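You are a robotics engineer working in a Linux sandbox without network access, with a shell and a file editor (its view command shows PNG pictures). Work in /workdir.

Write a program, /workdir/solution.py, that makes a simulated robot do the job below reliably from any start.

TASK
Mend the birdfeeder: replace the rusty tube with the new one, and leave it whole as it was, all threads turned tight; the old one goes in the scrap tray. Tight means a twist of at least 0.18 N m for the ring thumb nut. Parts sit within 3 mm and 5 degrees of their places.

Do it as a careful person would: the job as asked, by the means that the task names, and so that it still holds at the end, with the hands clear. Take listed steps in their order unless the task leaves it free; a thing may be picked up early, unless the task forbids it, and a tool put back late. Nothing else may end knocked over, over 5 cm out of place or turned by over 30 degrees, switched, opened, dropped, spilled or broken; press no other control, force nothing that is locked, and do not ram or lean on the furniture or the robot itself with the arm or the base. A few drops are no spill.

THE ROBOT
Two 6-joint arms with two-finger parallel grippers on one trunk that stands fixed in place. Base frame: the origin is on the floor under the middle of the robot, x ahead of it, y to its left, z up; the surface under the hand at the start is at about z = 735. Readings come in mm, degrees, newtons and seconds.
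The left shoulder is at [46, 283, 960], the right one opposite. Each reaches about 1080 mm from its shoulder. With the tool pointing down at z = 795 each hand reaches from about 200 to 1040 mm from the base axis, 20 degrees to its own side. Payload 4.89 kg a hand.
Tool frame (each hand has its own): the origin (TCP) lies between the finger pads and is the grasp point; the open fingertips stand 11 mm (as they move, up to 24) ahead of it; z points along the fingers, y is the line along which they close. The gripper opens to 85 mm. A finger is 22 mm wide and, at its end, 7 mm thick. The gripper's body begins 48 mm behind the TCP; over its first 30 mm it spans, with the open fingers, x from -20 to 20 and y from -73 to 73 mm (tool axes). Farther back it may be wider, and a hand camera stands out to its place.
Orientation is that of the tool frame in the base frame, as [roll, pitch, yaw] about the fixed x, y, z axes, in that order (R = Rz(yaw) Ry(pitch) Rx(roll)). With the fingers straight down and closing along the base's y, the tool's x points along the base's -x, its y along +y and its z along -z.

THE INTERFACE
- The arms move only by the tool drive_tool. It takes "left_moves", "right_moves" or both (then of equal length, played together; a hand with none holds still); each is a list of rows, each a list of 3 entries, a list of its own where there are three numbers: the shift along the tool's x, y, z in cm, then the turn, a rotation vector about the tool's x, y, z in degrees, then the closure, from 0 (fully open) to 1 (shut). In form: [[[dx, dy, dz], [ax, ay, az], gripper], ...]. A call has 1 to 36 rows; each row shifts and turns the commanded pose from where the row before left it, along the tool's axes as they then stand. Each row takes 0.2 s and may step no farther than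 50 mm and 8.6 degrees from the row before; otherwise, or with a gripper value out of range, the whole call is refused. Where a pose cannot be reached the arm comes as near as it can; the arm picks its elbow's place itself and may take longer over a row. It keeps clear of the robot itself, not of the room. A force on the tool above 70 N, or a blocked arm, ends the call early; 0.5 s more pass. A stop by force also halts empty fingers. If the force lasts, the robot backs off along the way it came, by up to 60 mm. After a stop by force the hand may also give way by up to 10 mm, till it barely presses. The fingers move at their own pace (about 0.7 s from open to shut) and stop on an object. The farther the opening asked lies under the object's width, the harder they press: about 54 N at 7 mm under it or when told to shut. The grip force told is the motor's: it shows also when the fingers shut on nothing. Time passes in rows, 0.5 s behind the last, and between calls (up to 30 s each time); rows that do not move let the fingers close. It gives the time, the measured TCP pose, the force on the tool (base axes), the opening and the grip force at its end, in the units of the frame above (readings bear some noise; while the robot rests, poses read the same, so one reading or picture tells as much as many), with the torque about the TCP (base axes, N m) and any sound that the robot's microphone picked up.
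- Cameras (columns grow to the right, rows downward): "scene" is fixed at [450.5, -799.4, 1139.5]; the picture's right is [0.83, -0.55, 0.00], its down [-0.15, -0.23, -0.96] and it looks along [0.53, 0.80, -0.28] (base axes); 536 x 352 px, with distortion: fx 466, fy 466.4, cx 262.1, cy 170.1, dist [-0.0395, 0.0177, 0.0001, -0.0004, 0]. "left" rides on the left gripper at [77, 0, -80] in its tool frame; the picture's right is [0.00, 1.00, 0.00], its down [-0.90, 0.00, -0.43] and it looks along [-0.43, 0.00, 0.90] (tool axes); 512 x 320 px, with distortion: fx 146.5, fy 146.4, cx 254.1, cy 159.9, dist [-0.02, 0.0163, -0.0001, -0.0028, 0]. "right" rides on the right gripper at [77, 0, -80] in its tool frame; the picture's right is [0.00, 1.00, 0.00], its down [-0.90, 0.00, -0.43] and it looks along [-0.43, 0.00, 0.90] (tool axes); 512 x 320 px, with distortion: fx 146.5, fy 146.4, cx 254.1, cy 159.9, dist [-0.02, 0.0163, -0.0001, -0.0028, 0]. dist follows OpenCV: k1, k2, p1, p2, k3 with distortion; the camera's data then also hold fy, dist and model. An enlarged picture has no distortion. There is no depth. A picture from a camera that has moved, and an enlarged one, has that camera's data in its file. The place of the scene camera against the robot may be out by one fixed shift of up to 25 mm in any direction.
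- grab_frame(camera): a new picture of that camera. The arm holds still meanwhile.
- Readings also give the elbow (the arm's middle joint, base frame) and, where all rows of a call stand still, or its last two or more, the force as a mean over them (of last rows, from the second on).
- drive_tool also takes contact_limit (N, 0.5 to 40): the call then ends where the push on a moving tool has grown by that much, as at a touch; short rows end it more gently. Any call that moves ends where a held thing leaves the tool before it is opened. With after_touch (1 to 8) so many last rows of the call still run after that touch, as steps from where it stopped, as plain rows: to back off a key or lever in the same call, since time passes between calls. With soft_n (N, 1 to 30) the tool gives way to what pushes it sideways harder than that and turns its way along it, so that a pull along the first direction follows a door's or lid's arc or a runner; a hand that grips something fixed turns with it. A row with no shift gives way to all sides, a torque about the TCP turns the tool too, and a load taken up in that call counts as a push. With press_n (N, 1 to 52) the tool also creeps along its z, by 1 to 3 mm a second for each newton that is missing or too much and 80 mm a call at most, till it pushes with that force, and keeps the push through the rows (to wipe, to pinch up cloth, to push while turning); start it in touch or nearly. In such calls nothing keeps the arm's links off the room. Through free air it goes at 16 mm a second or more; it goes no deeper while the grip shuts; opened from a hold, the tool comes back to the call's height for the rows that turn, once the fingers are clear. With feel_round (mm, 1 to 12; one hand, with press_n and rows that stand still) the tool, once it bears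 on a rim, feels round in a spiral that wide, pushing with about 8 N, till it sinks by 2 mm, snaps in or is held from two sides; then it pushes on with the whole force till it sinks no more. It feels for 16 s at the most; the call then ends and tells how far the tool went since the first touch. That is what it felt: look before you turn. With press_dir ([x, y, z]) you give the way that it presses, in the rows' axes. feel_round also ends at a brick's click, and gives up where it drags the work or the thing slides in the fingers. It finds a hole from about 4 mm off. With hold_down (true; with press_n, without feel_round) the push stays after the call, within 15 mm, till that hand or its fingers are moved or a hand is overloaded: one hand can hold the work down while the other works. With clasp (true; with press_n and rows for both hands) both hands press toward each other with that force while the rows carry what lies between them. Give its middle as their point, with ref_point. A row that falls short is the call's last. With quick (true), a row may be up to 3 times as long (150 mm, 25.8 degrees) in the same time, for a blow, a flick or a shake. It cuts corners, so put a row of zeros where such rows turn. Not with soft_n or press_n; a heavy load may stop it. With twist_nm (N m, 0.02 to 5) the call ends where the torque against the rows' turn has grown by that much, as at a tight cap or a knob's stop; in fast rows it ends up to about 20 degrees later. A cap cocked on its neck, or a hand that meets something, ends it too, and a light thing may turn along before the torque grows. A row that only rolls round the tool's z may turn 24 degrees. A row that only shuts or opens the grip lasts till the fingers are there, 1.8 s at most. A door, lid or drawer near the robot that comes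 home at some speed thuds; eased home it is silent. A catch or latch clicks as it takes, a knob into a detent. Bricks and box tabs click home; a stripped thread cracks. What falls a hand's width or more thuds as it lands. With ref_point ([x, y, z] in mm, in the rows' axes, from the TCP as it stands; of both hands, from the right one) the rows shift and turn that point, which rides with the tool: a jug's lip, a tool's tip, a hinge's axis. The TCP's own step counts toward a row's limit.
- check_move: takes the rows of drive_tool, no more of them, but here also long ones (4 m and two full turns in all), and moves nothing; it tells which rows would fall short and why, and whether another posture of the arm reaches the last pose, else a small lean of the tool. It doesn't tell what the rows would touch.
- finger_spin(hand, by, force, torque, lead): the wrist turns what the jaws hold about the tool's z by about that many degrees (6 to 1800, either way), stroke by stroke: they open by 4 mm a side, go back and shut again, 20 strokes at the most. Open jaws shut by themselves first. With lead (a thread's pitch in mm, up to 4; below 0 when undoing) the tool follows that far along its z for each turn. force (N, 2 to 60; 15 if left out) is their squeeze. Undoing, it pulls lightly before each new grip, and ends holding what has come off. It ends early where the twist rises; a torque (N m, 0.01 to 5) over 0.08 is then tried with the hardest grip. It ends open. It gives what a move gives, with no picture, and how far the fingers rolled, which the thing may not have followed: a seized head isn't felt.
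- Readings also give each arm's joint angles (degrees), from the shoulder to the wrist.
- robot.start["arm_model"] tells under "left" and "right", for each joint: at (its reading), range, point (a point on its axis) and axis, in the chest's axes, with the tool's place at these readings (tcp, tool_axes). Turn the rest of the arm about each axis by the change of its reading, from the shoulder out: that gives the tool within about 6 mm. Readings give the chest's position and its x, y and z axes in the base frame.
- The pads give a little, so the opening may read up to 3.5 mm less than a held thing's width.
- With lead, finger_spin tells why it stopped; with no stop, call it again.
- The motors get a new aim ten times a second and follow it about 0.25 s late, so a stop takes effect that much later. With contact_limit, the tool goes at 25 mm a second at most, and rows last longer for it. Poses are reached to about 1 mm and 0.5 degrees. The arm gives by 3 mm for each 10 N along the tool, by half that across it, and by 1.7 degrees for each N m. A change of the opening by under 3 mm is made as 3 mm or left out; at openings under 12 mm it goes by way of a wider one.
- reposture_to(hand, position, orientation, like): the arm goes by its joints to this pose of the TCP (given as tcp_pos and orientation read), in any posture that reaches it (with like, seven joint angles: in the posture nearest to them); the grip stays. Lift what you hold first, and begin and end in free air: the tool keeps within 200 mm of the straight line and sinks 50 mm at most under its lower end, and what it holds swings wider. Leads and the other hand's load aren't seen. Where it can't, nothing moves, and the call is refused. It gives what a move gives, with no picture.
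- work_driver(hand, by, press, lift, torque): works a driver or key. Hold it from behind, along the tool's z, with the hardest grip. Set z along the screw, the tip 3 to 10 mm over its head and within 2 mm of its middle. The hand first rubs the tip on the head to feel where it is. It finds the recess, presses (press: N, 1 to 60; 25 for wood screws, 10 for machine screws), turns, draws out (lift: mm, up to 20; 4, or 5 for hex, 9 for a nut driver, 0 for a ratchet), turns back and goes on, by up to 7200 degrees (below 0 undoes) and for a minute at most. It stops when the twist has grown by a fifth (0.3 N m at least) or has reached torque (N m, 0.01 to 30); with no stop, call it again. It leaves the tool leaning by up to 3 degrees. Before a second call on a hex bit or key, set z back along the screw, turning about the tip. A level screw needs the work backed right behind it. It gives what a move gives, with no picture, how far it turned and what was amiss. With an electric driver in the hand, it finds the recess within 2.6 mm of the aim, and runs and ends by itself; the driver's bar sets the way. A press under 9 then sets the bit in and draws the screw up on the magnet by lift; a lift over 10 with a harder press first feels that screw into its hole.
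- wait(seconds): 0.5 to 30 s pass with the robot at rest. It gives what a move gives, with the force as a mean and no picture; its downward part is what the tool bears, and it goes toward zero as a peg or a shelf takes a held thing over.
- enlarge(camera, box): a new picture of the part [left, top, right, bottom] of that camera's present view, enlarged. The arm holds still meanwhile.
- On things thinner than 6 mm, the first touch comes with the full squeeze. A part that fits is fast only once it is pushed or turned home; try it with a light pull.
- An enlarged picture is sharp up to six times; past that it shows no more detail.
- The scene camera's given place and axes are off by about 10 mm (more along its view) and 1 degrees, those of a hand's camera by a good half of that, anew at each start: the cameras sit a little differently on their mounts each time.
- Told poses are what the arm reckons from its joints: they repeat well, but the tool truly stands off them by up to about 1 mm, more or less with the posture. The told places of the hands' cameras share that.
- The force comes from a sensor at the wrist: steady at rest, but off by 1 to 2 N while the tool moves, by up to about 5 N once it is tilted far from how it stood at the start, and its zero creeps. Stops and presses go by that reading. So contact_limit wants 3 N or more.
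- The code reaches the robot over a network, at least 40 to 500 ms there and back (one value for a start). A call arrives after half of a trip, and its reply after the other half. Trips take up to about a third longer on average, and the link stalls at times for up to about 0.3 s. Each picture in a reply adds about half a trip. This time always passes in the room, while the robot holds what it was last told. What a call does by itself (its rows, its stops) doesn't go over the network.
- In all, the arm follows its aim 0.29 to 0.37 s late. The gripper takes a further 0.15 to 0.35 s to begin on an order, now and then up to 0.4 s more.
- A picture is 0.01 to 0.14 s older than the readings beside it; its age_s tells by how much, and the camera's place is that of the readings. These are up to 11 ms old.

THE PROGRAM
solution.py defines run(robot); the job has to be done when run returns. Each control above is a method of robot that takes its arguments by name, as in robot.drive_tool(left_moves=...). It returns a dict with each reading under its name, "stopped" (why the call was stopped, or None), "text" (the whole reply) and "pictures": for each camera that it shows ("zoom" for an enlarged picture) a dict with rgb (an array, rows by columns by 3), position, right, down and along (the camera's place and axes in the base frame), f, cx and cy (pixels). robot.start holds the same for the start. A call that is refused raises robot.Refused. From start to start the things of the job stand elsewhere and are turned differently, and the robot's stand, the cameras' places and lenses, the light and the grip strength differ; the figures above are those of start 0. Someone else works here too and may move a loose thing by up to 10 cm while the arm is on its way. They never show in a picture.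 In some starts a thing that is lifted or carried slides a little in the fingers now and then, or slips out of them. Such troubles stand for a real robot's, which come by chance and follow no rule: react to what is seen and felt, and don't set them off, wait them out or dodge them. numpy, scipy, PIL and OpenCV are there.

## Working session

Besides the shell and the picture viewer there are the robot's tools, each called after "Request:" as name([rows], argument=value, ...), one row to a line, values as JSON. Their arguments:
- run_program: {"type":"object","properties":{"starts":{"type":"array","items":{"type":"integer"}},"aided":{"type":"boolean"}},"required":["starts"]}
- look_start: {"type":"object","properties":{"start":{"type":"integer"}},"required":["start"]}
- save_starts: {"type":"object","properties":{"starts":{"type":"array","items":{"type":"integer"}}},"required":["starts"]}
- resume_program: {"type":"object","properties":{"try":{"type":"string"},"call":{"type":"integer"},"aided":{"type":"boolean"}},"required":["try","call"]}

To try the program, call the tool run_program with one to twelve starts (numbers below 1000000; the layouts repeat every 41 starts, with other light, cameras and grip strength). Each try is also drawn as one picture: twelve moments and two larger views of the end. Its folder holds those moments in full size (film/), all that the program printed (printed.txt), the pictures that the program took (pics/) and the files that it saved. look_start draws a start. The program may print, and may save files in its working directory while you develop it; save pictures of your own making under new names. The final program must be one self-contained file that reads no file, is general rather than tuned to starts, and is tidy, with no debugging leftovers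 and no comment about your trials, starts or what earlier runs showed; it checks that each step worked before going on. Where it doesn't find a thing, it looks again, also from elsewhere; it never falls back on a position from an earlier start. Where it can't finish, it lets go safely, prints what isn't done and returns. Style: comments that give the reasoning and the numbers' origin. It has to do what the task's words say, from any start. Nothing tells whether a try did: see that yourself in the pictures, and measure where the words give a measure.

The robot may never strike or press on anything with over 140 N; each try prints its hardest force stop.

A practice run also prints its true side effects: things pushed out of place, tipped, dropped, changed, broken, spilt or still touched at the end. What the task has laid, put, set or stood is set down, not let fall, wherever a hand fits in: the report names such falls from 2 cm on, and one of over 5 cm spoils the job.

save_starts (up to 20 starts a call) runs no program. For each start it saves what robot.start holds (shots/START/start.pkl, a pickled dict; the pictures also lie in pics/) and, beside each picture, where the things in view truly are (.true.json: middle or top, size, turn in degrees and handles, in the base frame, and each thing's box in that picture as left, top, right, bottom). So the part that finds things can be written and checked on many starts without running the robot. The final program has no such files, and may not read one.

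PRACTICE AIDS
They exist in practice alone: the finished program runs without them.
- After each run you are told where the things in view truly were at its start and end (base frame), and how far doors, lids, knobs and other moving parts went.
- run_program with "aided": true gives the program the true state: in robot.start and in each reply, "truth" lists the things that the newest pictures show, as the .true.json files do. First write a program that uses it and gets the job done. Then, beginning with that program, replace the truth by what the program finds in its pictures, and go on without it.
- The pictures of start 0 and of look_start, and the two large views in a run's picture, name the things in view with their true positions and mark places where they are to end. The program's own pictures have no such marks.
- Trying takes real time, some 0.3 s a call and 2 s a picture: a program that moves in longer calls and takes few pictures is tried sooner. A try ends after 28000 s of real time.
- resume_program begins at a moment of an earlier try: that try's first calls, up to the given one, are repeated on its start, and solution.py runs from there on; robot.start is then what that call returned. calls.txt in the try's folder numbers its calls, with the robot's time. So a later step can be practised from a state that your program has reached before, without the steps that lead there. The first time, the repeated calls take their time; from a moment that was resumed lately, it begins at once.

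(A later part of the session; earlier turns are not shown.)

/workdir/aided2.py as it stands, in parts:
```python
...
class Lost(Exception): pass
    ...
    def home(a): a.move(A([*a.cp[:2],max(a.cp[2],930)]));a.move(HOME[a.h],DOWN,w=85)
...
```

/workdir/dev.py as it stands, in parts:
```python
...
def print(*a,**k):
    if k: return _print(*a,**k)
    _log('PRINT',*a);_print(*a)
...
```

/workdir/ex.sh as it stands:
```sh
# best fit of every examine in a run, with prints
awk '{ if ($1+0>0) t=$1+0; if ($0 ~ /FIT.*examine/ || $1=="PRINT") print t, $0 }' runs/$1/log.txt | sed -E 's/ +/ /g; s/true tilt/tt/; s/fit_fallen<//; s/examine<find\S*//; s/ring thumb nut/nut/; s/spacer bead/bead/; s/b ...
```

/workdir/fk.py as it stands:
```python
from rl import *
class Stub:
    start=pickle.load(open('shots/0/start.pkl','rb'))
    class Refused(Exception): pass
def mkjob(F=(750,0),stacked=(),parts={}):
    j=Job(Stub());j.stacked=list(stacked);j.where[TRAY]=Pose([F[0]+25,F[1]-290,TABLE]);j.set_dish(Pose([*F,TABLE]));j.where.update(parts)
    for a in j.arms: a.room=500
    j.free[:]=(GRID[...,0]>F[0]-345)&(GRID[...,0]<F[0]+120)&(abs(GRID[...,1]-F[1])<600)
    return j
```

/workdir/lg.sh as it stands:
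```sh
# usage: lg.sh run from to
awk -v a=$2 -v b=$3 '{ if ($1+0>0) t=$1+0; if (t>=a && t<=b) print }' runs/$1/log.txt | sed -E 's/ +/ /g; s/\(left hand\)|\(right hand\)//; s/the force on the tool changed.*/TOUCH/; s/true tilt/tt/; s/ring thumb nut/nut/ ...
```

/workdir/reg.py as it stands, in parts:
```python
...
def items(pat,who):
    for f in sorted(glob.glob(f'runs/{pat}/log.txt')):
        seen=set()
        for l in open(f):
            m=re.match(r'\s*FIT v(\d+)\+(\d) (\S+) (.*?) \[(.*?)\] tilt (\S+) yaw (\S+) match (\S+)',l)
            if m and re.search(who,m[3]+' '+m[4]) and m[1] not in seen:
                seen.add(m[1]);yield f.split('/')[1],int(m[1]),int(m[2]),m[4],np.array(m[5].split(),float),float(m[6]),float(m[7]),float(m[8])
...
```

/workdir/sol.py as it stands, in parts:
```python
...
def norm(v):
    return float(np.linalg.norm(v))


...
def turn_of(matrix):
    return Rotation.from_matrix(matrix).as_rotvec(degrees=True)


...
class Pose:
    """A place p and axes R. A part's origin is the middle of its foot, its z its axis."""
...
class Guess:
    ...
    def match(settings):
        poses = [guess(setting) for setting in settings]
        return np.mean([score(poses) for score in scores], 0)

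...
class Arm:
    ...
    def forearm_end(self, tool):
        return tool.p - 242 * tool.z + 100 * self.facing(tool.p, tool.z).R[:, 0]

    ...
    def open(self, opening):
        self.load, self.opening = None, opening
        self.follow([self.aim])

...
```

View /workdir/v/a.png

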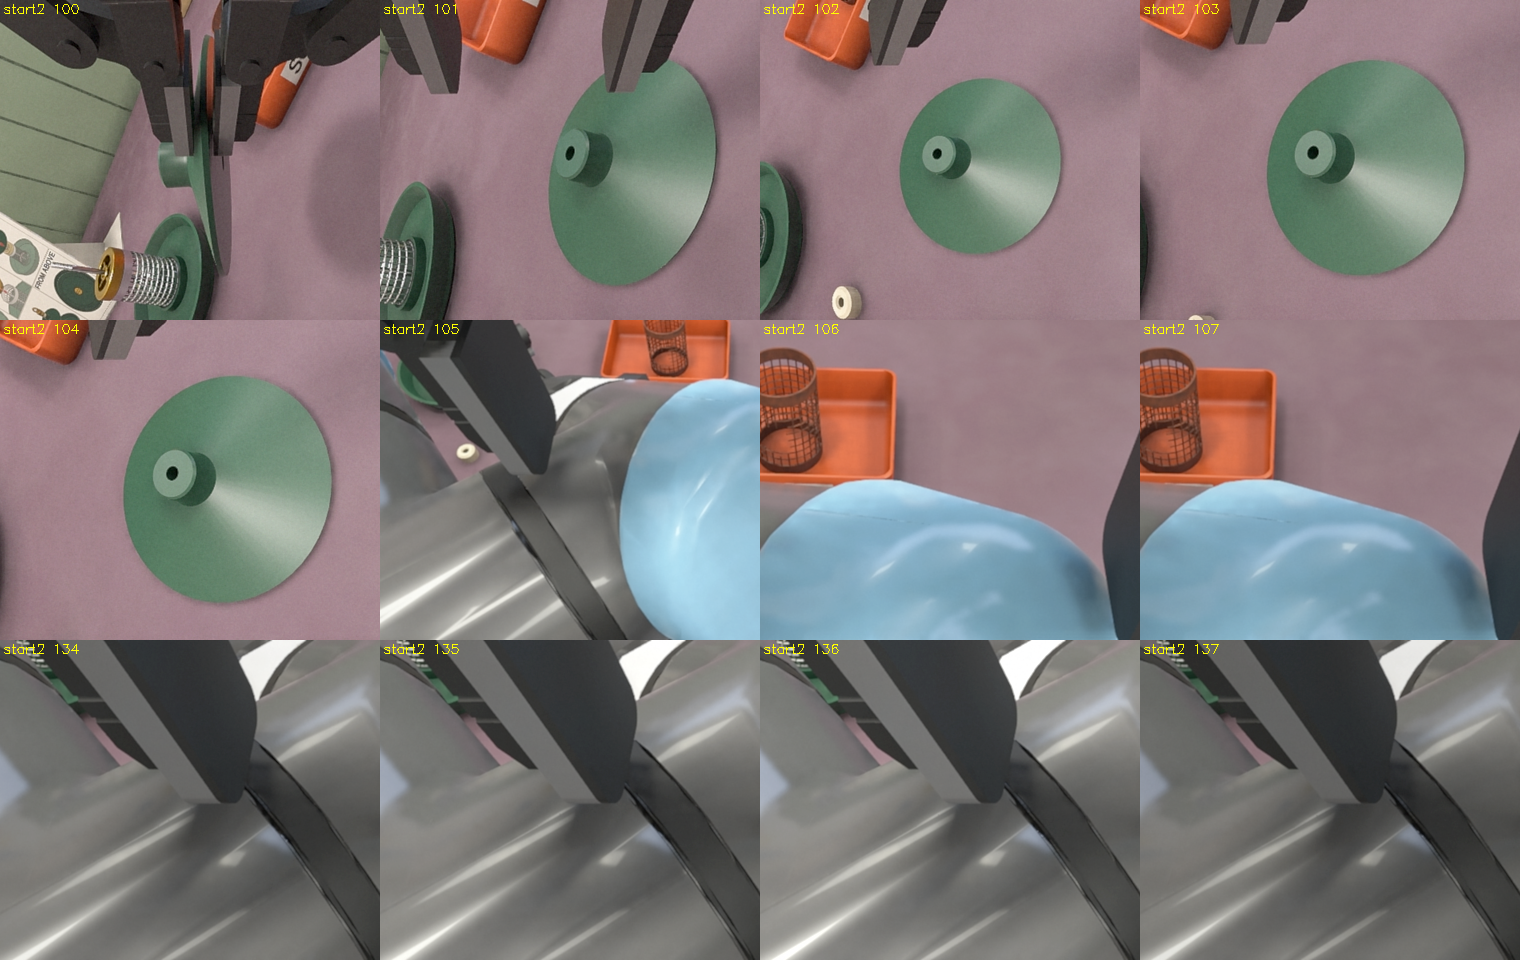

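```bash
cd /workdir && export OMP_NUM_THREADS=1 && ls runs/019_start2 | grep -v pkl; awk '$2>622 && $2<630' runs/019_start2/calls.txt | cut -c1-200 | head -5; sed -n 300,303p runs/019_start2/calls.txt | cut -c1-250; cat > t3.py <<'E'
from fk import *
j=mkjob()
for d in sorted(glob.glob('runs/01[5-9]_start*')):
    best=(1e9,);last={};stuck=[]
    for l in open(d+'/log.txt'):
        m=re.match(r'\s*([\d.]+) ([lr]) (\S+)\s+n(\d+) \[(.*?)\] \[(.*?)\]',l)
        if not m: continue
        a,o=j.arms[::1 if m[2]=='l' else -1];T=Pose(np.array(m[5].split(),float),Rotation.from_euler('xyz',np.array(m[6].split(),float),degrees=True).as_matrix())
        pts=np.array([T.p,T(-120*Z),T(-242*Z),a.forearm_end(T)]);seg=o.home(np.outer(np.linspace(24,-242,8),Z))
        dist=np.linalg.norm(pts[:,None]-seg,axis=-1).min()
        if m[2] in last and int(m[4])>3 and norm(T.p-last[m[2]].p)<1 and norm(turn_of(T.R@last[m[2]].R.T))<1.5: stuck.append(float(m[1]))
        last[m[2]]=T
        if dist<best[0]: best=(round(dist),m[1],m[2],m[3])
    if best[0]<300 or stuck: print(d[5:],best,stuck[:4])
E
python t3.py
```

```text
calls.txt
film
film.png
log.txt
pics
printed.txt
solution.py
332 622.5 s drive_tool
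333 622.9 s enlarge
334 624.7 s drive_tool
335 625.9 s drive_tool
336 626.3 s enlarge
300 549.5 s enlarge
301 551.4 s drive_tool
302 551.7 s enlarge
303 553.5 s drive_tool
015_start0 (293, '366.2', 'l', 'move<set_down<park') [136.5, 155.8, 171.5, 188.6]
015_start1 (324, '304.8', 'l', 'travel<hover<examine') [110.0, 124.7, 137.1, 150.5]
015_start10 (250, '93.9', 'l', 'travel<hover<examine') [117.8, 130.4, 143.1, 154.4]
015_start11 (277, '674.1', 'r', 'travel<hover<examine') [126.4, 138.2, 151.8, 164.1]
015_start12 (218, '377.4', 'l', 'travel<hover<examine') [113.5, 125.8, 138.7, 151.4]
015_start17 (300, '582.4', 'r', 'travel<hover<examine') [103.4, 115.4, 127.3, 141.3]
015_start25 (197, '109.1', 'l', 'travel<hover<examine') [155.2, 168.8, 185.2, 201.8]
015_start3 (288, '304.6', 'l', 'travel<set_down<scrap') [103.0, 115.8, 129.8, 143.3]
015_start31 (286, '95.3', 'l', 'travel<hover<examine') [125.3, 140.8, 155.5, 170.2]
015_start37 (141, '103.5', 'l', 'travel<hover<examine') [132.3, 144.9, 159.0, 173.4]
015_start5 (206, '538.4', 'l', 'move<rise<travel') [110.5, 121.3, 134.1, 146.2]
015_start8 (249, '336.3', 'r', 'travel<hover<examine') [120.7, 135.3, 149.4, 164.3]
016_start0 (294, '381.1', 'l', 'move<rise<travel') [141.5, 158.4, 177.4, 196.7]
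016_start13 (303, '24.2', 'r', 'travel<hover<calibrate') [131.4, 146.7, 163.0, 178.1]
016_start17 (302, '20.1', 'r', 'travel<hover<calibrate') [113.9, 127.7, 140.8, 153.7]
016_start2 (334, '320.0', 'l', 'travel<hover<examine') [142.2, 156.6, 174.0, 190.3]
016_start31 (284, '96.0', 'l', 'travel<hover<examine') [132.7, 147.2, 163.1, 180.1]
016_start37 (139, '105.1', 'l', 'travel<hover<examine') [137.2, 150.9, 166.6, 182.2]
016_start4 (204, '352.0', 'l', 'travel<hover<examine') [120.9, 133.7, 146.6, 159.5]
016_start5 (212, '206.9', 'l', 'travel<hover<examine') [103.9, 117.2, 128.7, 140.8]
016_start6 (212, '491.8', 'l', 'travel<hover<examine') [104.9, 117.7, 130.5, 145.2]
016_start7 (267, '428.0', 'l', 'travel<hover<examine') [131.7, 145.0, 158.7, 172.1]
016_start8 (212, '487.8', 'l', 'travel<hover<examine') [132.0, 148.4, 163.2, 177.0]
016_start9 (145, '826.9', 'l', 'travel<hover<examine') [148.8, 163.1, 179.7, 194.8]
017_start1 (297, '372.2', 'r', 'travel<hover<examine') [133.8, 147.1, 160.7, 174.4]
017_start13 (295, '399.9', 'l', 'move<rise<travel') [145.8, 160.9, 175.9, 191.2]
017_start2 (339, '346.8', 'l', 'travel<hover<examine') [156.9, 173.8, 190.1, 206.5]
018_start1 (291, '724.5', 'l', 'travel<hover<examine') [132.2, 145.9, 159.4, 172.8]
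018_start10 (212, '515.1', 'l', 'travel<hover<examine') [154.6, 167.4, 180.3, 192.6]
018_start11 (123, '452.9', 'r', 'move<rise<take') [147.5, 160.8, 174.4, 188.0]
018_start12 (252, '424.4', 'l', 'travel<scrap<step') [122.1, 138.5, 152.4, 166.7]
018_start2 (340, '343.5', 'l', 'travel<hover<examine') [157.8, 173.8, 189.9, 206.1]
018_start3 (195, '252.0', 'l', 'travel<hover<examine') [112.2, 126.1, 141.4, 156.2]
018_start5 (311, '43.5', 'r', 'travel<hover<calibrate') [150.0, 161.8, 173.6, 185.2]
018_start7 (122, '608.4', 'l', 'move<rise<travel') [144.2, 157.5, 171.1, 184.8]
019_start11 (75, '631.3', 'r', 'travel<set_down<park') [149.2, 163.7, 177.3, 193.0]
019_start12 (171, '1611.7', 'l', 'move<rise<travel') [121.1, 135.2, 149.4, 163.4]
019_start14 (148, '285.4', 'l', 'travel<hover<examine') [124.1, 137.4, 151.3, 164.5]
019_start16 (207, '301.1', 'l', 'travel<hover<examine') [106.4, 120.9, 133.4, 145.7]
019_start18 (185, '327.6', 'l', 'travel<hover<examine') [140.2, 152.5, 165.3, 178.9]
019_start19 (190, '900.0', 'l', 'travel<hover<examine') [146.7, 160.4, 174.0, 187.8]
019_start2 (74, '624.7', 'l', 'move<rise<travel') [127.3, 143.2, 158.2, 175.0]
019_start20 (151, '1096.0', 'l', 'move<rise<travel') [114.5, 129.3, 142.4, 157.5]
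```

```bash
cd /workdir && sh ex.sh 019_start12 | cut -c1-130; sh lg.sh 019_start12 780 862 | grep FIT | grep -v fit_fallen | cut -c1-150
```

```text
94.6 FIT v20+3  new tube [700.8 249.3 735. ] tilt 0.0 yaw 0 match 0.79 err [0.8 0.3 0. ] tt 0 yaw 111.0 #6
256.5 PRINT the bead slipped from the fingers.
270.2 FIT v41+3  bead [750.4 50.8 859. ] tilt 0.0 yaw 0 match 0.98 err [0.4 -0.2 0. ] tt 0 yaw -102.0 #32
341.1 PRINT INJECT ('COLLAR', 'set_down', 70.0) [684.1 76.1 921.5]
342.8 PRINT the collar slipped from the fingers.
356.9 FIT v55+3  collar [693. 72.6 754.6] tilt 23.6 yaw -65 match 0.85 err [0.5 0.3 0.2] tt 22 yaw -98.0 #50
523.2 PRINT INJECT ('ROOF', 'put_on', -15.0) [739.1 40.4 933. ]
524.9 PRINT the roof slipped from the fingers.
538.8 FIT v87+3  roof [713.5 60.7 730.4] tilt 37.9 yaw -32 match 0.52 err [123.1 136.2 -8.2] tt 0 yaw -110.0 #90
572.4 FIT v92+3  roof [612.2 -83.4 761.5] tilt 0.7 yaw -93 match 0.92 err [13.3 -5.3 26. ] tt 0 yaw -110.0 #102
608.7 FIT v96+3  roof [718. 31.4 729.9] tilt 36.1 yaw -154 match 0.54 err [120.6 118.3 -7.3] tt 180 yaw -5.0 #116
639.1 FIT v101+3  roof [606.2 -84. 761.3] tilt 0.7 yaw 21 match 0.90 err [1.3 -0.9 26.8] tt 180 yaw -5.0 #130
673.6 FIT v105+3  roof [715. 42.1 730.9] tilt 34.6 yaw -5 match 0.51 err [124.2 127.5 -6.1] tt 180 yaw -5.0 #136
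703.6 FIT v110+3  roof [600. -85.7 763. ] tilt 179.5 yaw -93 match 0.91 err [0.9 -1.7 -0.5] tt 180 yaw -5.0 #145
739.2 FIT v114+3  roof [718.6 31.5 730.8] tilt 35.1 yaw -117 match 0.54 err [127. 119.3 -6.4] tt 180 yaw -5.0 #156
768 FIT v119+3  roof [594.1 -87.1 762.9] tilt 179.4 yaw -93 match 0.90 err [-5. -3.2 -0.6] tt 180 yaw -5.0 #167
804.5 FIT v123+3  roof [717. 34.3 730.6] tilt 35.1 yaw -156 match 0.54 err [134.7 125.5 -10.5] tt 148 yaw -3.0 #182
835 FIT v128+3  roof [598.4 -90.1 765.5] tilt 148.1 yaw 9 match 0.89 err [0.7 -1.6 0.2] tt 148 yaw -3.0 #189
861.4 PRINT the pictures disagree about the roof.
880.5 FIT v138+3  roof [720.6 28.1 730.5] tilt 34.7 yaw 18 match 0.54 err [137.4 120.6 -10.6] tt 148 yaw -3.0 #214
910.5 FIT v143+3  roof [598.3 -90.2 765.8] tilt 148.1 yaw 159 match 0.90 err [0.7 -1.7 0.5] tt 148 yaw -3.0 #221
942.8 PRINT the pictures disagree about the roof.
961.8 FIT v154+3  roof [716.9 31.4 728.8] tilt 37.9 yaw -113 match 0.55 err [134.8 123.4 -12.8] tt 148 yaw -3.0 #241
991.5 FIT v159+3  roof [598.3 -90.1 765.6] tilt 148.1 yaw 159 match 0.91 err [0.6 -1.7 0.3] tt 148 yaw -3.0 #250
1019.5 PRINT the pictures disagree about the roof.
1038.5 FIT v169+3  roof [719.4 30.3 728.9] tilt 35.7 yaw -115 match 0.52 err [136.7 122.5 -12.3] tt 148 yaw -3.0 #266
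1066.8 FIT v174+3  roof [598.3 -90.2 765.8] tilt 148.0 yaw 93 match 0.89 err [0.6 -1.8 0.5] tt 148 yaw -3.0 #276
1090.5 PRINT the roof is not where it was.
1109.5 FIT v184+3  roof [716.6 33.2 730.2] tilt 36.6 yaw -114 match 0.56 err [134.5 124.6 -11.2] tt 148 yaw -3.0 #297
1138.7 FIT v189+3  roof [598.3 -90.1 765.6] tilt 148.1 yaw -154 match 0.88 err [0.7 -1.7 0.3] tt 148 yaw -3.0 #308
1150.1 PRINT the pictures disagree about the roof.
1169.5 FIT v195+3  roof [716. 32.9 729.5] tilt 38.1 yaw 16 match 0.56 err [134.1 124.5 -12.1] tt 148 yaw -3.0 #323
1198.8 FIT v200+3  roof [598.4 -90.3 765.4] tilt 148.1 yaw 9 match 0.86 err [0.8 -1.8 0.1] tt 148 yaw -3.0 #326
1229.7 PRINT the pictures disagree about the roof.
1249 FIT v211+3  roof [720.4 29. 729.1] tilt 35.2 yaw -115 match 0.56 err [137.5 121.5 -12. ] tt 148 yaw -3.0 #347
1278.5 FIT v216+3  roof [598.3 -90. 765.6] tilt 148.1 yaw 9 match 0.91 err [0.7 -1.6 0.3] tt 148 yaw -3.0 #355
1380.7 PRINT INJECT ('BEAD', 'put_on', -70.0) [690.8 84.4 918.8]
1382.4 PRINT the bead slipped from the fingers.
1396 FIT v239+3  bead [680.5 50.4 758.1] tilt 90.3 yaw 79 match 0.65 err [0.4 -1. 2.1] tt 90 yaw 79.0 #389
1541.1 PRINT the new tube slipped from the fingers.
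1556.4 FIT v255+3  new tube [782.3 342.3 735. ] tilt 0.0 yaw 0 match 0.90 err [0.3 0.3 0. ] tt 180 yaw -157.0 #406
1903.5 PRINT Stopped: too many moves went wrong. Not done: .
 FIT v123+3 examine<find<recover roof [760.8 39.8 830. ] tilt 0.0 yaw 0 match 0.15 err [170.8 127.8 91.5] tt 148 yaw -3.0 #177
 FIT v128+3 examine<find<recover roof [589.6 -91.3 735. ] tilt 0.0 yaw 0 match 0.21 err [-0.4 -3.3 -3.5] tt 148 yaw -3.0 #188
 FIT v132+0 see<moved<take roof [598.3 -89.4 766. ] tilt 148.1 yaw -65 match 0.94 err [0.6 -0.9 0.7] tt 148 yaw -3.0 #199
 FIT v133+0 see<moved<take roof [599.2 -85. 766. ] tilt 148.1 yaw -65 match 0.63 err [1.5 3.5 0.7] tt 148 yaw -3.0 #200
 FIT v134+0 see<moved<take roof [598.2 -89.5 766. ] tilt 148.1 yaw -65 match 0.94 err [0.6 -1. 0.7] tt 148 yaw -3.0 #201
 FIT v135+0 see<moved<take roof [598.2 -85.4 766. ] tilt 148.1 yaw -64 match 0.60 err [0.6 3.1 0.7] tt 148 yaw -3.0 #202
 FIT v136+0 see<moved<take roof [598. -89.6 766. ] tilt 148.1 yaw -64 match 0.96 err [0.3 -1.1 0.7] tt 148 yaw -3.0 #203
 FIT v137+0 see<moved<take roof [599.1 -84.5 766. ] tilt 148.1 yaw -64 match 0.57 err [1.4 4. 0.7] tt 148 yaw -3.0 #204
```

```bash
cd /workdir && cat runs/019_start20/printed.txt | tail -5; sh ex.sh 019_start20 | cut -c1-125 | grep -v "match 0.[0-4]"; grep -E "open<release|close<" runs/019_start20/log.txt | sed -E 's/ +/ /g; s/F \[[^]]*\] Mz \S+//; s/ j .*//' | grep -v "regrip" | cut -c1-120 | awk '$1>280' | grep -v "^ *1[12][0-9][0-9]"
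```

```text
Trying again: the brass collar slipped from the fingers.
Trying again: the brass collar does not stand where it was set down.
Trying again: the roof slipped from the fingers.
Trying again: the ring thumb nut slipped from the fingers.
Done: the feeder is whole with its new tube, and the rusty one is in the tray.
90.8 FIT v20+3  new tube [699.6 300.9 735. ] tilt 0.0 yaw 0 match 0.83 err [0.6 0.9 0. ] tt 0 yaw -7.0 #9
295.3 PRINT INJECT ('COLLAR', 'set_down', 20.0) [681.5 -5.7 922.1]
296.7 PRINT the collar slipped from the fingers.
371.4 FIT v60+3  collar [415.4 -38.6 754.9] tilt 176.8 yaw 35 match 0.91 err [-1.1 0.2 1.5] tt 180 yaw -38.0 #60
486.1 PRINT the collar does not stand where it was set down.
510.5 FIT v84+3  collar [473.2 -116.4 735. ] tilt 0.0 yaw 0 match 0.87 err [-0.8 0.6 0.4] tt 0 yaw 141.0 #90
559.6 PRINT INJECT ('ROOF', 'put_on', -30.0) [677.4 20.9 932.9]
561 PRINT the roof slipped from the fingers.
573.6 FIT v100+3  roof [587.7 96. 763.1] tilt 178.7 yaw 156 match 0.97 err [27. -43.2 -1.4] tt 0 yaw -90.0 #106
617.2 FIT v105+3  roof [585.8 96.5 762.2] tilt 178.4 yaw 9 match 1.00 err [-0.9 1.3 -1.3] tt 180 yaw -155.0 #118
656.5 FIT v110+3  roof [579.5 94.1 762.3] tilt 177.8 yaw 9 match 1.00 err [-0. 0.8 -1.2] tt 180 yaw -155.0 #130
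695.1 FIT v115+3  roof [575. 92. 760.6] tilt 2.4 yaw 9 match 0.97 err [-5.6 -0.8 26. ] tt 180 yaw -155.0 #141
733.2 FIT v120+3  roof [569.8 92.8 762.3] tilt 177.9 yaw -169 match 0.97 err [-0.7 0.7 -1.2] tt 180 yaw -156.0 #154
771.8 FIT v125+3  roof [672.4 20.7 733.6] tilt 148.0 yaw -140 match 0.52 err [102.2 -68.8 -27.7] tt 180 yaw -156.0 #170
802.3 FIT v130+3  roof [564.6 94.2 761. ] tilt 0.5 yaw 166 match 0.89 err [0.7 0.2 26.5] tt 180 yaw -156.0 #178
839.9 FIT v135+3  roof [671.3 22.1 730.7] tilt 33.9 yaw 128 match 0.52 err [114.8 -76.7 -10.2] tt 148 yaw -151.0 #188
869.1 FIT v140+3  roof [570.2 93.5 765.4] tilt 147.8 yaw -160 match 0.94 err [-0.4 1.1 0.1] tt 148 yaw -151.0 #207
984.7 PRINT INJECT ('NUT', 'put_on', -25.0) [675.8 0.4 937.1]
986.2 PRINT the nut slipped from the fingers.
1054.7 FIT v178+3  nut [490.4 -39.3 747.3] tilt 89.0 yaw 54 match 0.94 err [-0. 1.3 -0.3] tt 90 yaw 55.0 #247
1251 PRINT Done: the feeder is whole with its new tube, and the rusty one is in the tray.
 280.5 l open<release<set_down n1 [562.3 138.3 774.3] [180. -0.3 164.8]  w 45.9 0.1
 291.9 l close<take<step n1 [700.5 0.4 839. ] [179.8 0. 149.9]  w 54.4 46.1
 296.7 l open<release<travel n1 [681.5 -5.9 922.4] [179.9 0. 148.8]  w 76.2 0.1
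 392.2 r close<take<step n1 [694.9 -2.9 809.8] [-179.9 35.1 -149.8]  w 53.3 46.2
 409.1 r open<release<set_down n1 [ 718.7 -290.6 802.7] [-179.9 35.2 -179.8]  w 75.8 0.0
 426.5 r close<take<step n1 [695. 296.2 798.7] [ 180. 35. -135.2]  w 53.6 45.3
 449.9 r open<release<seat n1 [695.9 -3. 810. ] [ 180. 35. -154.8]  w 76.2 0.2
 464.2 r close<take<step n1 [405.5 -45.5 760.4] [ 178.9 41.9 -145.9]  w 54.4 46.2
 484.7 r open<release<set_down n1 [478.9 -82.7 775.8] [179.6 -45.1 90.4]  w 76.2 0.1
 526.4 r close<take<step n1 [ 473.4 -117.6 762.9] [ 179.8 0.1 -165.1]  w 54.4 46.6
 541.3 r open<release<seat n1 [699.9 -0.2 839.3] [-179.7 0.2 -154.8]  w 76.2 0.2
 554.6 r close<take<step n1 [561.3 138.2 774.6] [-179.8 0. -135.2]  w 23.7 46.8
 561.0 r open<release<travel n1 [677.3 21.1 933. ] [ 179.8 -0.1 -154.9]  w 45.5 0.1
 893.7 l close<take<step n1 [530.4 62. 784.3] [125.6 9.7 78.5]  w 8.9 46.8
 915.2 l open<release<set_down n1 [596.8 171.9 791. ] [-128.7 -5.6 -161.8]  w 40.7 0.0
 927.7 l close<take<step n1 [552.4 138.6 774.3] [-179.9 0. 160.3]  w 23.3 46.6
 942.3 l open<release<seat n1 [700. 0.4 869.4] [179.7 0.2 160.2]  w 45.5 0.1
 954.1 l close<take<step n1 [573.5 -77.7 761.3] [-179.9 0. 149.9]  w 21.1 47.2
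 966.4 l open<release<seat n1 [699.9 -0.1 885.5] [179.8 -0.1 159.9]  w 43.3 0.2
 978.3 l close<take<step n1 [538.5 6.1 778. ] [179.7 -0.1 151.3]  w 5.9 45.6
 986.2 l open<release<travel n1 [675.8 0.5 936.6] [-179.8 -0.2 -114.6]  w 40.0 0.0
1073.9 l close<take<step n1 [472.6 -29.6 764.6] [174.7 33.8 140.9]  w 25.5 46.7
1092.8 l open<release<set_down n1 [528.5 -4.6 759.4] [-179.8 -48.1 44.7]  w 47.7 0.2
```

View /workdir/runs/019_start20/film.png

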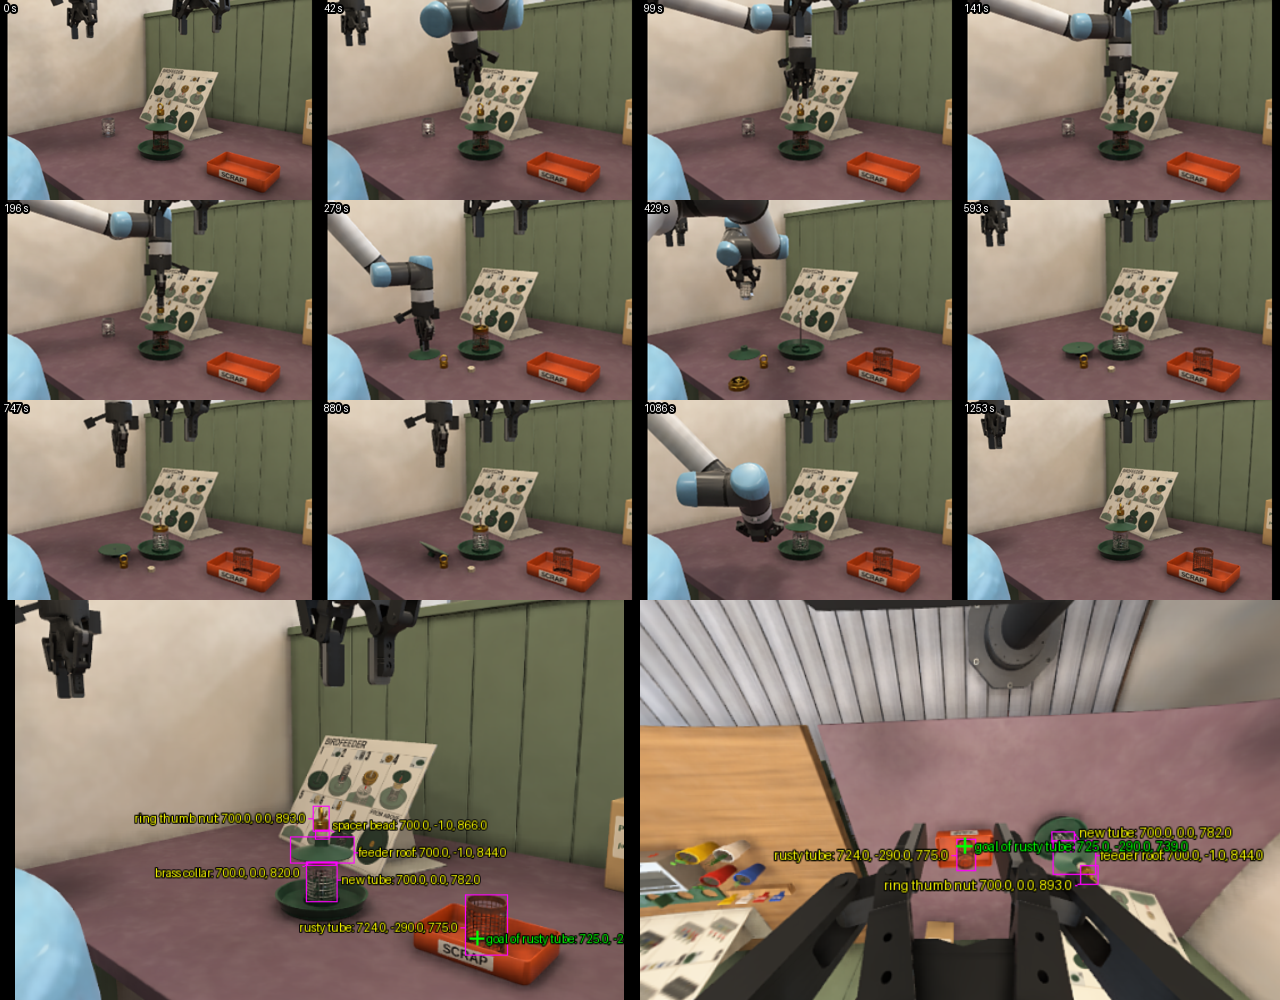

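```bash
cd /workdir && grep -E "tip_roof" runs/019_start12/log.txt runs/019_start20/log.txt runs/019_start19/log.txt | sed -E 's/ +/ /g' | cut -c10-200 | grep -v travel
```

```text
start12/log.txt: 587.7 r move<tip_roof<step n3 [654.3 -83.4 829.5] [ 179.9 -0.2 -161.6] F [-0.1 0.1 0.2] Mz 0.0 w 12.4 0.0 j -0.2 
start12/log.txt: 591.8 r probe<tip_roof<step n19 [655. -83.4 788.4] [ 179.9 -0.1 -161.6] F [ 0.1 -0.1 0.2] Mz -0.02 w 12.4 0.0 j -0.2 row 17 (right hand): the force on the tool changed by as 
start12/log.txt: 652.9 r move<tip_roof<step n3 [648.2 -83.8 829.6] [ 179.8 0. -161.6] F [0.2 0.2 0.3] Mz 0.0 w 12.4 0.1 j -0.1 
start12/log.txt: 657.1 r probe<tip_roof<step n19 [649.2 -83.3 788. ] [ 179.8 0. -161.6] F [ 0.3 -0.1 0.2] Mz -0.01 w 12.4 0.1 j -0.1 row 17 (right hand): the force on the tool changed by as m
start12/log.txt: 718.5 r move<tip_roof<step n3 [642. -85.4 829.6] [-179.8 -0.1 -161.8] F [ 0. 0.3 -0.2] Mz 0.0 w 12.4 0.0 j 0.3 
start12/log.txt: 722.7 r probe<tip_roof<step n19 [642.7 -85.1 787.9] [-179.8 -0.1 -161.8] F [0. 0.1 0. ] Mz -0.02 w 12.4 0.0 j 0.3 row 17 (right hand): the force on the tool changed by as muc
start12/log.txt: 783.1 r move<tip_roof<step n3 [636. -86.9 830.3] [ 179.8 -0.1 -161.3] F [0.4 0.2 0.8] Mz 0.0 w 12.4 0.1 j -0.3 
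start12/log.txt: 787.8 r probe<tip_roof<step n19 [636.2 -86.5 775.7] [ 179.7 0. -161.4] F [1.5 0.9 2.5] Mz -0.01 w 12.4 0.1 j -0.3 
start20/log.txt: 596.8 l move<tip_roof<step n3 [623.6 117.5 830. ] [179.8 0.1 164. ] F [-0.3 -0.6 0.5] Mz 0.01 w 12.6 0.1 j 0.2 
start20/log.txt: 600.8 l probe<tip_roof<step n19 [623.7 117.3 788.1] [179.8 0.2 164. ] F [ 0.2 -0.8 0.2] Mz 0.0 w 12.6 0.1 j 0.2 row 17 (left hand): the force on the tool changed by as much a
start20/log.txt: 637.0 l move<tip_roof<step n3 [622.5 117.3 830.1] [-180. 0. 164.1] F [ 0.2 -0.6 0.3] Mz 0.0 w 12.6 0.0 j 0.3 
start20/log.txt: 641.2 l probe<tip_roof<step n19 [623.1 117.9 787.9] [-180. 0. 163.6] F [ 0.1 -0.7 0. ] Mz 0.0 w 12.6 0.0 j -0.3 row 17 (left hand): the force on the tool changed by as much a
start20/log.txt: 675.6 l move<tip_roof<step n3 [615.9 114.9 829.7] [180. -0.1 163.3] F [-0.1 -0.6 0.5] Mz 0.01 w 12.6 0.1 j -0.1 
start20/log.txt: 679.7 l probe<tip_roof<step n19 [616.4 115.4 787.4] [-180. 0. 163.3] F [ 0.4 -0.3 0.2] Mz -0.01 w 12.6 0.0 j -0.2 row 17 (left hand): the force on the tool changed by as much
start20/log.txt: 713.5 l move<tip_roof<step n3 [616.6 91.9 830.3] [179.9 0. 161.4] F [ 0.3 -0.4 0.3] Mz 0.01 w 12.6 0.1 j 0.0 
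start20/log.txt: 717.6 l probe<tip_roof<step n19 [617.6 91.4 787.7] [179.9 0. 161.4] F [ 0. -0.5 -0.2] Mz -0.01 w 12.6 0.0 j 0.0 row 17 (left hand): the force on the tool changed by as much a
start20/log.txt: 752.3 l move<tip_roof<step n3 [611.7 92.5 830.3] [179.9 0.2 161.5] F [-0.4 -0.3 0.1] Mz 0.0 w 12.6 0.1 j 0.1 
start20/log.txt: 756.4 l probe<tip_roof<step n19 [612.4 92.7 787.6] [179.9 0.2 161.5] F [ 0.8 -0.4 0. ] Mz -0.01 w 12.6 0.1 j 0.1 row 17 (left hand): the force on the tool changed by as much 
start20/log.txt: 819.6 l move<tip_roof<step n3 [606.5 93.8 829.4] [-179.8 -0.2 161.5] F [-0.2 -0.4 0.1] Mz 0.0 w 12.6 0.1 j 0.1 
start20/log.txt: 824.5 l probe<tip_roof<step n19 [607.2 93.6 775. ] [-179.8 -0.1 161.5] F [0.7 0.1 0.8] Mz 0.0 w 12.6 0.1 j 0.1 row 19 (left hand): the force on the tool changed by as much as
```

```bash
cd /workdir && cat > t3.py <<'E'
import glob,re,collections
W={'54':'collar','53':'tube','52':'tube','23':'roof','24':'roof','21':'bead','22':'bead','5':'nut','6':'nut'}
for d in sorted(glob.glob('runs/01[89]_start*')):
    ev=collections.defaultdict(list);th=None;L=open(d+'/log.txt').read().split('\n')
    for i,l in enumerate(L):
        m=re.match(r'\s*([\d.]+) ([lr]) (\S+)',l)
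        if m and m[3].startswith('close<take'):
            for k in L[i+1:i+40]:
                q=re.search(r'see_load\S* (.*?) \[',k) or re.search(r'again: the (.*?) slipped',k)
                if q: th=q[1].split()[-1] if 'tube' not in q[1] else q[1];break
            else: th='nut'
        if m and m[3].startswith('open<release') and 'seat' not in m[3] or m and m[3].startswith('open<release<seat') and 'regrip' not in L[i+1]:
            kind='INJ' if 'INJECT' in L[i-1] else 'SLIP' if 'slipped' in L[i+1] else 'seat' if 'seat' in m[3] else 'set'
            ev[th].append(m[2]+kind)
    print(d[5:],{k:' '.join(v) for k,v in ev.items() if any('INJ' in x or 'SLIP' in x for x in v)})
E
python t3.py; sh lg.sh 019_start20 1086 1130 | grep -v "travel<" | cut -c1-170 | head -22
```

```text
018_start1 {'nut': 'lset lINJ lset lSLIP lset lseat', 'roof': 'lINJ lset lseat', 'collar': 'lset lINJ lset lseat', 'rusty tube': 'rSLIP rset'}
018_start10 {'bead': 'rset rINJ rseat', 'collar': 'rINJ rset rset rseat', 'new tube': 'lINJ'}
018_start11 {'nut': 'lINJ', 'roof': 'lINJ', 'collar': 'lset lINJ'}
018_start12 {'bead': 'lset lINJ', 'roof': 'lset lINJ lSLIP lseat lset', 'collar': 'lINJ lset lseat lset', 'rusty tube': 'lSLIP lset'}
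018_start2 {'roof': 'lINJ'}
018_start3 {'nut': 'lINJ lset lseat', 'roof': 'lset lINJ lseat', 'rusty tube': 'lINJ rset'}
018_start5 {}
018_start7 {'nut': 'lset lINJ rset lseat', 'collar': 'lset lINJ lset lseat', 'rusty tube': 'lINJ lset rset'}
019_start11 {'nut': 'lINJ rset lseat', 'roof': 'lINJ rseat', 'collar': 'lset lINJ lseat'}
019_start12 {'bead': 'lSLIP lset rINJ lset lseat', 'roof': 'lset lINJ rset rseat lset lseat', 'collar': 'lINJ lset lseat lset lseat', 'new tube': 'lseat lSLIP lseat'}
019_start14 {'bead': 'lINJ rseat', 'roof': 'lINJ lset rseat'}
019_start16 {'bead': 'lINJ lset lseat', 'collar': 'lINJ lset lseat', 'new tube': 'lINJ lseat'}
019_start18 {'nut': 'lINJ lSLIP lset lseat', 'bead': 'lset rINJ rseat', 'collar': 'lSLIP rseat', 'rusty tube': 'rINJ rset'}
019_start19 {'bead': 'lset lINJ lseat', 'roof': 'lINJ lset lseat', 'rusty tube': 'lSLIP lset', 'new tube': 'lINJ lseat'}
019_start2 {'nut': 'lset lINJ lset lseat', 'roof': 'lINJ lset lseat'}
019_start20 {'nut': 'lset lINJ lset lseat', 'roof': 'lset rINJ lset lseat', 'collar': 'lINJ rset rseat'}
1086.1 l move<set_down<park n1 [528.7 -3.9 839.3] [-179.8 -48. 44.7] F [2.5 2.5 -0.5] Mz -0.03 w 25.5 46.6 j -88.3 
1091.2 l probe<set_down<park n24 [528.5 -4.6 759.4] [-179.8 -48.1 44.7] F [2.9 2.2 0. ] Mz -0.03 w 25.5 46.9 j -88.3 row 22 : TOUCH
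1092.8 l open<release<set_down n1 [528.5 -4.6 759.4] [-179.8 -48.1 44.7] F [2.7 2.1 0.4] Mz 0.0 w 47.7 0.2 j -88.3 
1094.1 l move<withdraw<set_down n3 [504.4 -28.1 789. ] [179.9 -48.2 45.1] F [2.3 2.3 -0.8] Mz -0.03 w 47.7 0.0 j -83.3 
 FIT v186+0 see<set_down<park nut [538.8 5.3 735. ] tilt 0.0 yaw -88 match 0.98 err [-0.2 0.3 0.1] tt 0 yaw -88.0 #262
1096.0 l move<rise<travel n4 [504.5 -28.6 916.7] [179.9 -48.1 45.1] F [2.2 2.1 -0.7] Mz -0.05 w 39.6 0.1 j -83.4 
 FIT v187+0 see<moved<take nut [539.3 5.5 735. ] tilt 0.0 yaw -88 match 0.97 err [0.3 0.5 0.1] tt 0 yaw -88.0 #263
1100.6 l move<take<step n4 [539.3 5.6 807.7] [179.9 0.2 92.6] F [0.4 -0.4 0.3] Mz 0.0 w 39.6 0.1 j -58.8 
 FIT v188+0 see<moved<take nut [539. 5.2 735. ] tilt 0.0 yaw -88 match 0.86 err [-0. 0.2 0.1] tt 0 yaw -88.0 #264
1101.9 l move<settle<take n1 [539.5 5.4 808.1] [-179.9 -0.1 92.1] F [0.6 -0.3 0.4] Mz 0.0 w 39.6 0.1 j -59.3 
1103.8 l probe<take<step n6 [538.9 5. 777.1] [-179.9 -0.1 92.1] F [0.5 0. 0.2] Mz 0.0 w 39.6 0.2 j -59.2 
 FIT v189+0 see<moved<take nut [538.8 5.2 735. ] tilt 0.0 yaw -87 match 0.95 err [-0.2 0.2 0.1] tt 0 yaw -88.0 #265
1105.7 l close<take<step n1 [538.9 4.9 777.3] [-179.9 -0.1 92.1] F [0.7 0.2 0.3] Mz 0.01 w 5.9 45.9 j -59.2 
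1108.7 l move<rise<take n11 [538.6 5.2 936.1] [-179.9 -0.1 92.1] F [0. -0.6 -1.8] Mz -0.01 w 5.9 46.3 j -59.2 
 FIT v190+0 see_dish<centre<put_on dish [700.4 0.3 735. ] tilt 0.0 yaw 0 match 0.58 err [0.4 0.3] tt 0 yaw -90.0 #266
 FIT v191+0 see_load<centre<put_on nut [700.6 1.8 893.9] tilt 0.1 yaw 80 match 0.83 err [0.7 0.8 -0. ] tt 0 yaw 80.0 #267
 FIT v191+0 see_load<centre<put_on nut [700.7 2.7 891.4] tilt 4.4 yaw 80 match 0.86 err [1. 3.2 -2.6] tt 0 yaw 80.0 #268
1115.9 l move<settle<centre n1 [700.4 -0.5 936.1] [179.9 -0.1 -99.7] F [0.2 0.3 -0.9] Mz 0.01 w 5.9 45.4 j 103.4 
1118.2 l probe<lower<put_on n10 [700.1 0.3 923.2] [180. -0.1 -99.7] F [0. 0.2 0.2] Mz 0.01 w 5.9 46.0 j 103.4 row 8 : TOUCH
1119.8 l twist<screw_on<put_on n4 [700.4 0.1 922.9] [-180. -0.1 -152.7] F [0.9 -0.4 -0.1] Mz 0.03 w 5.9 45.7 j 50.5 
1121.5 l twist<screw_on<put_on n4 [700.4 -0.4 922.6] [-179.9 0. 154.7] F [1.5 -1.1 0.2] Mz 0.02 w 5.9 45.9 j -2.1 
1123.0 l twist<screw_on<put_on n4 [700.2 -0.6 922.3] [179.9 0.2 101.8] F [0.2 -0.2 0.2] Mz 0.01 w 5.9 45.8 j -55.0 
```

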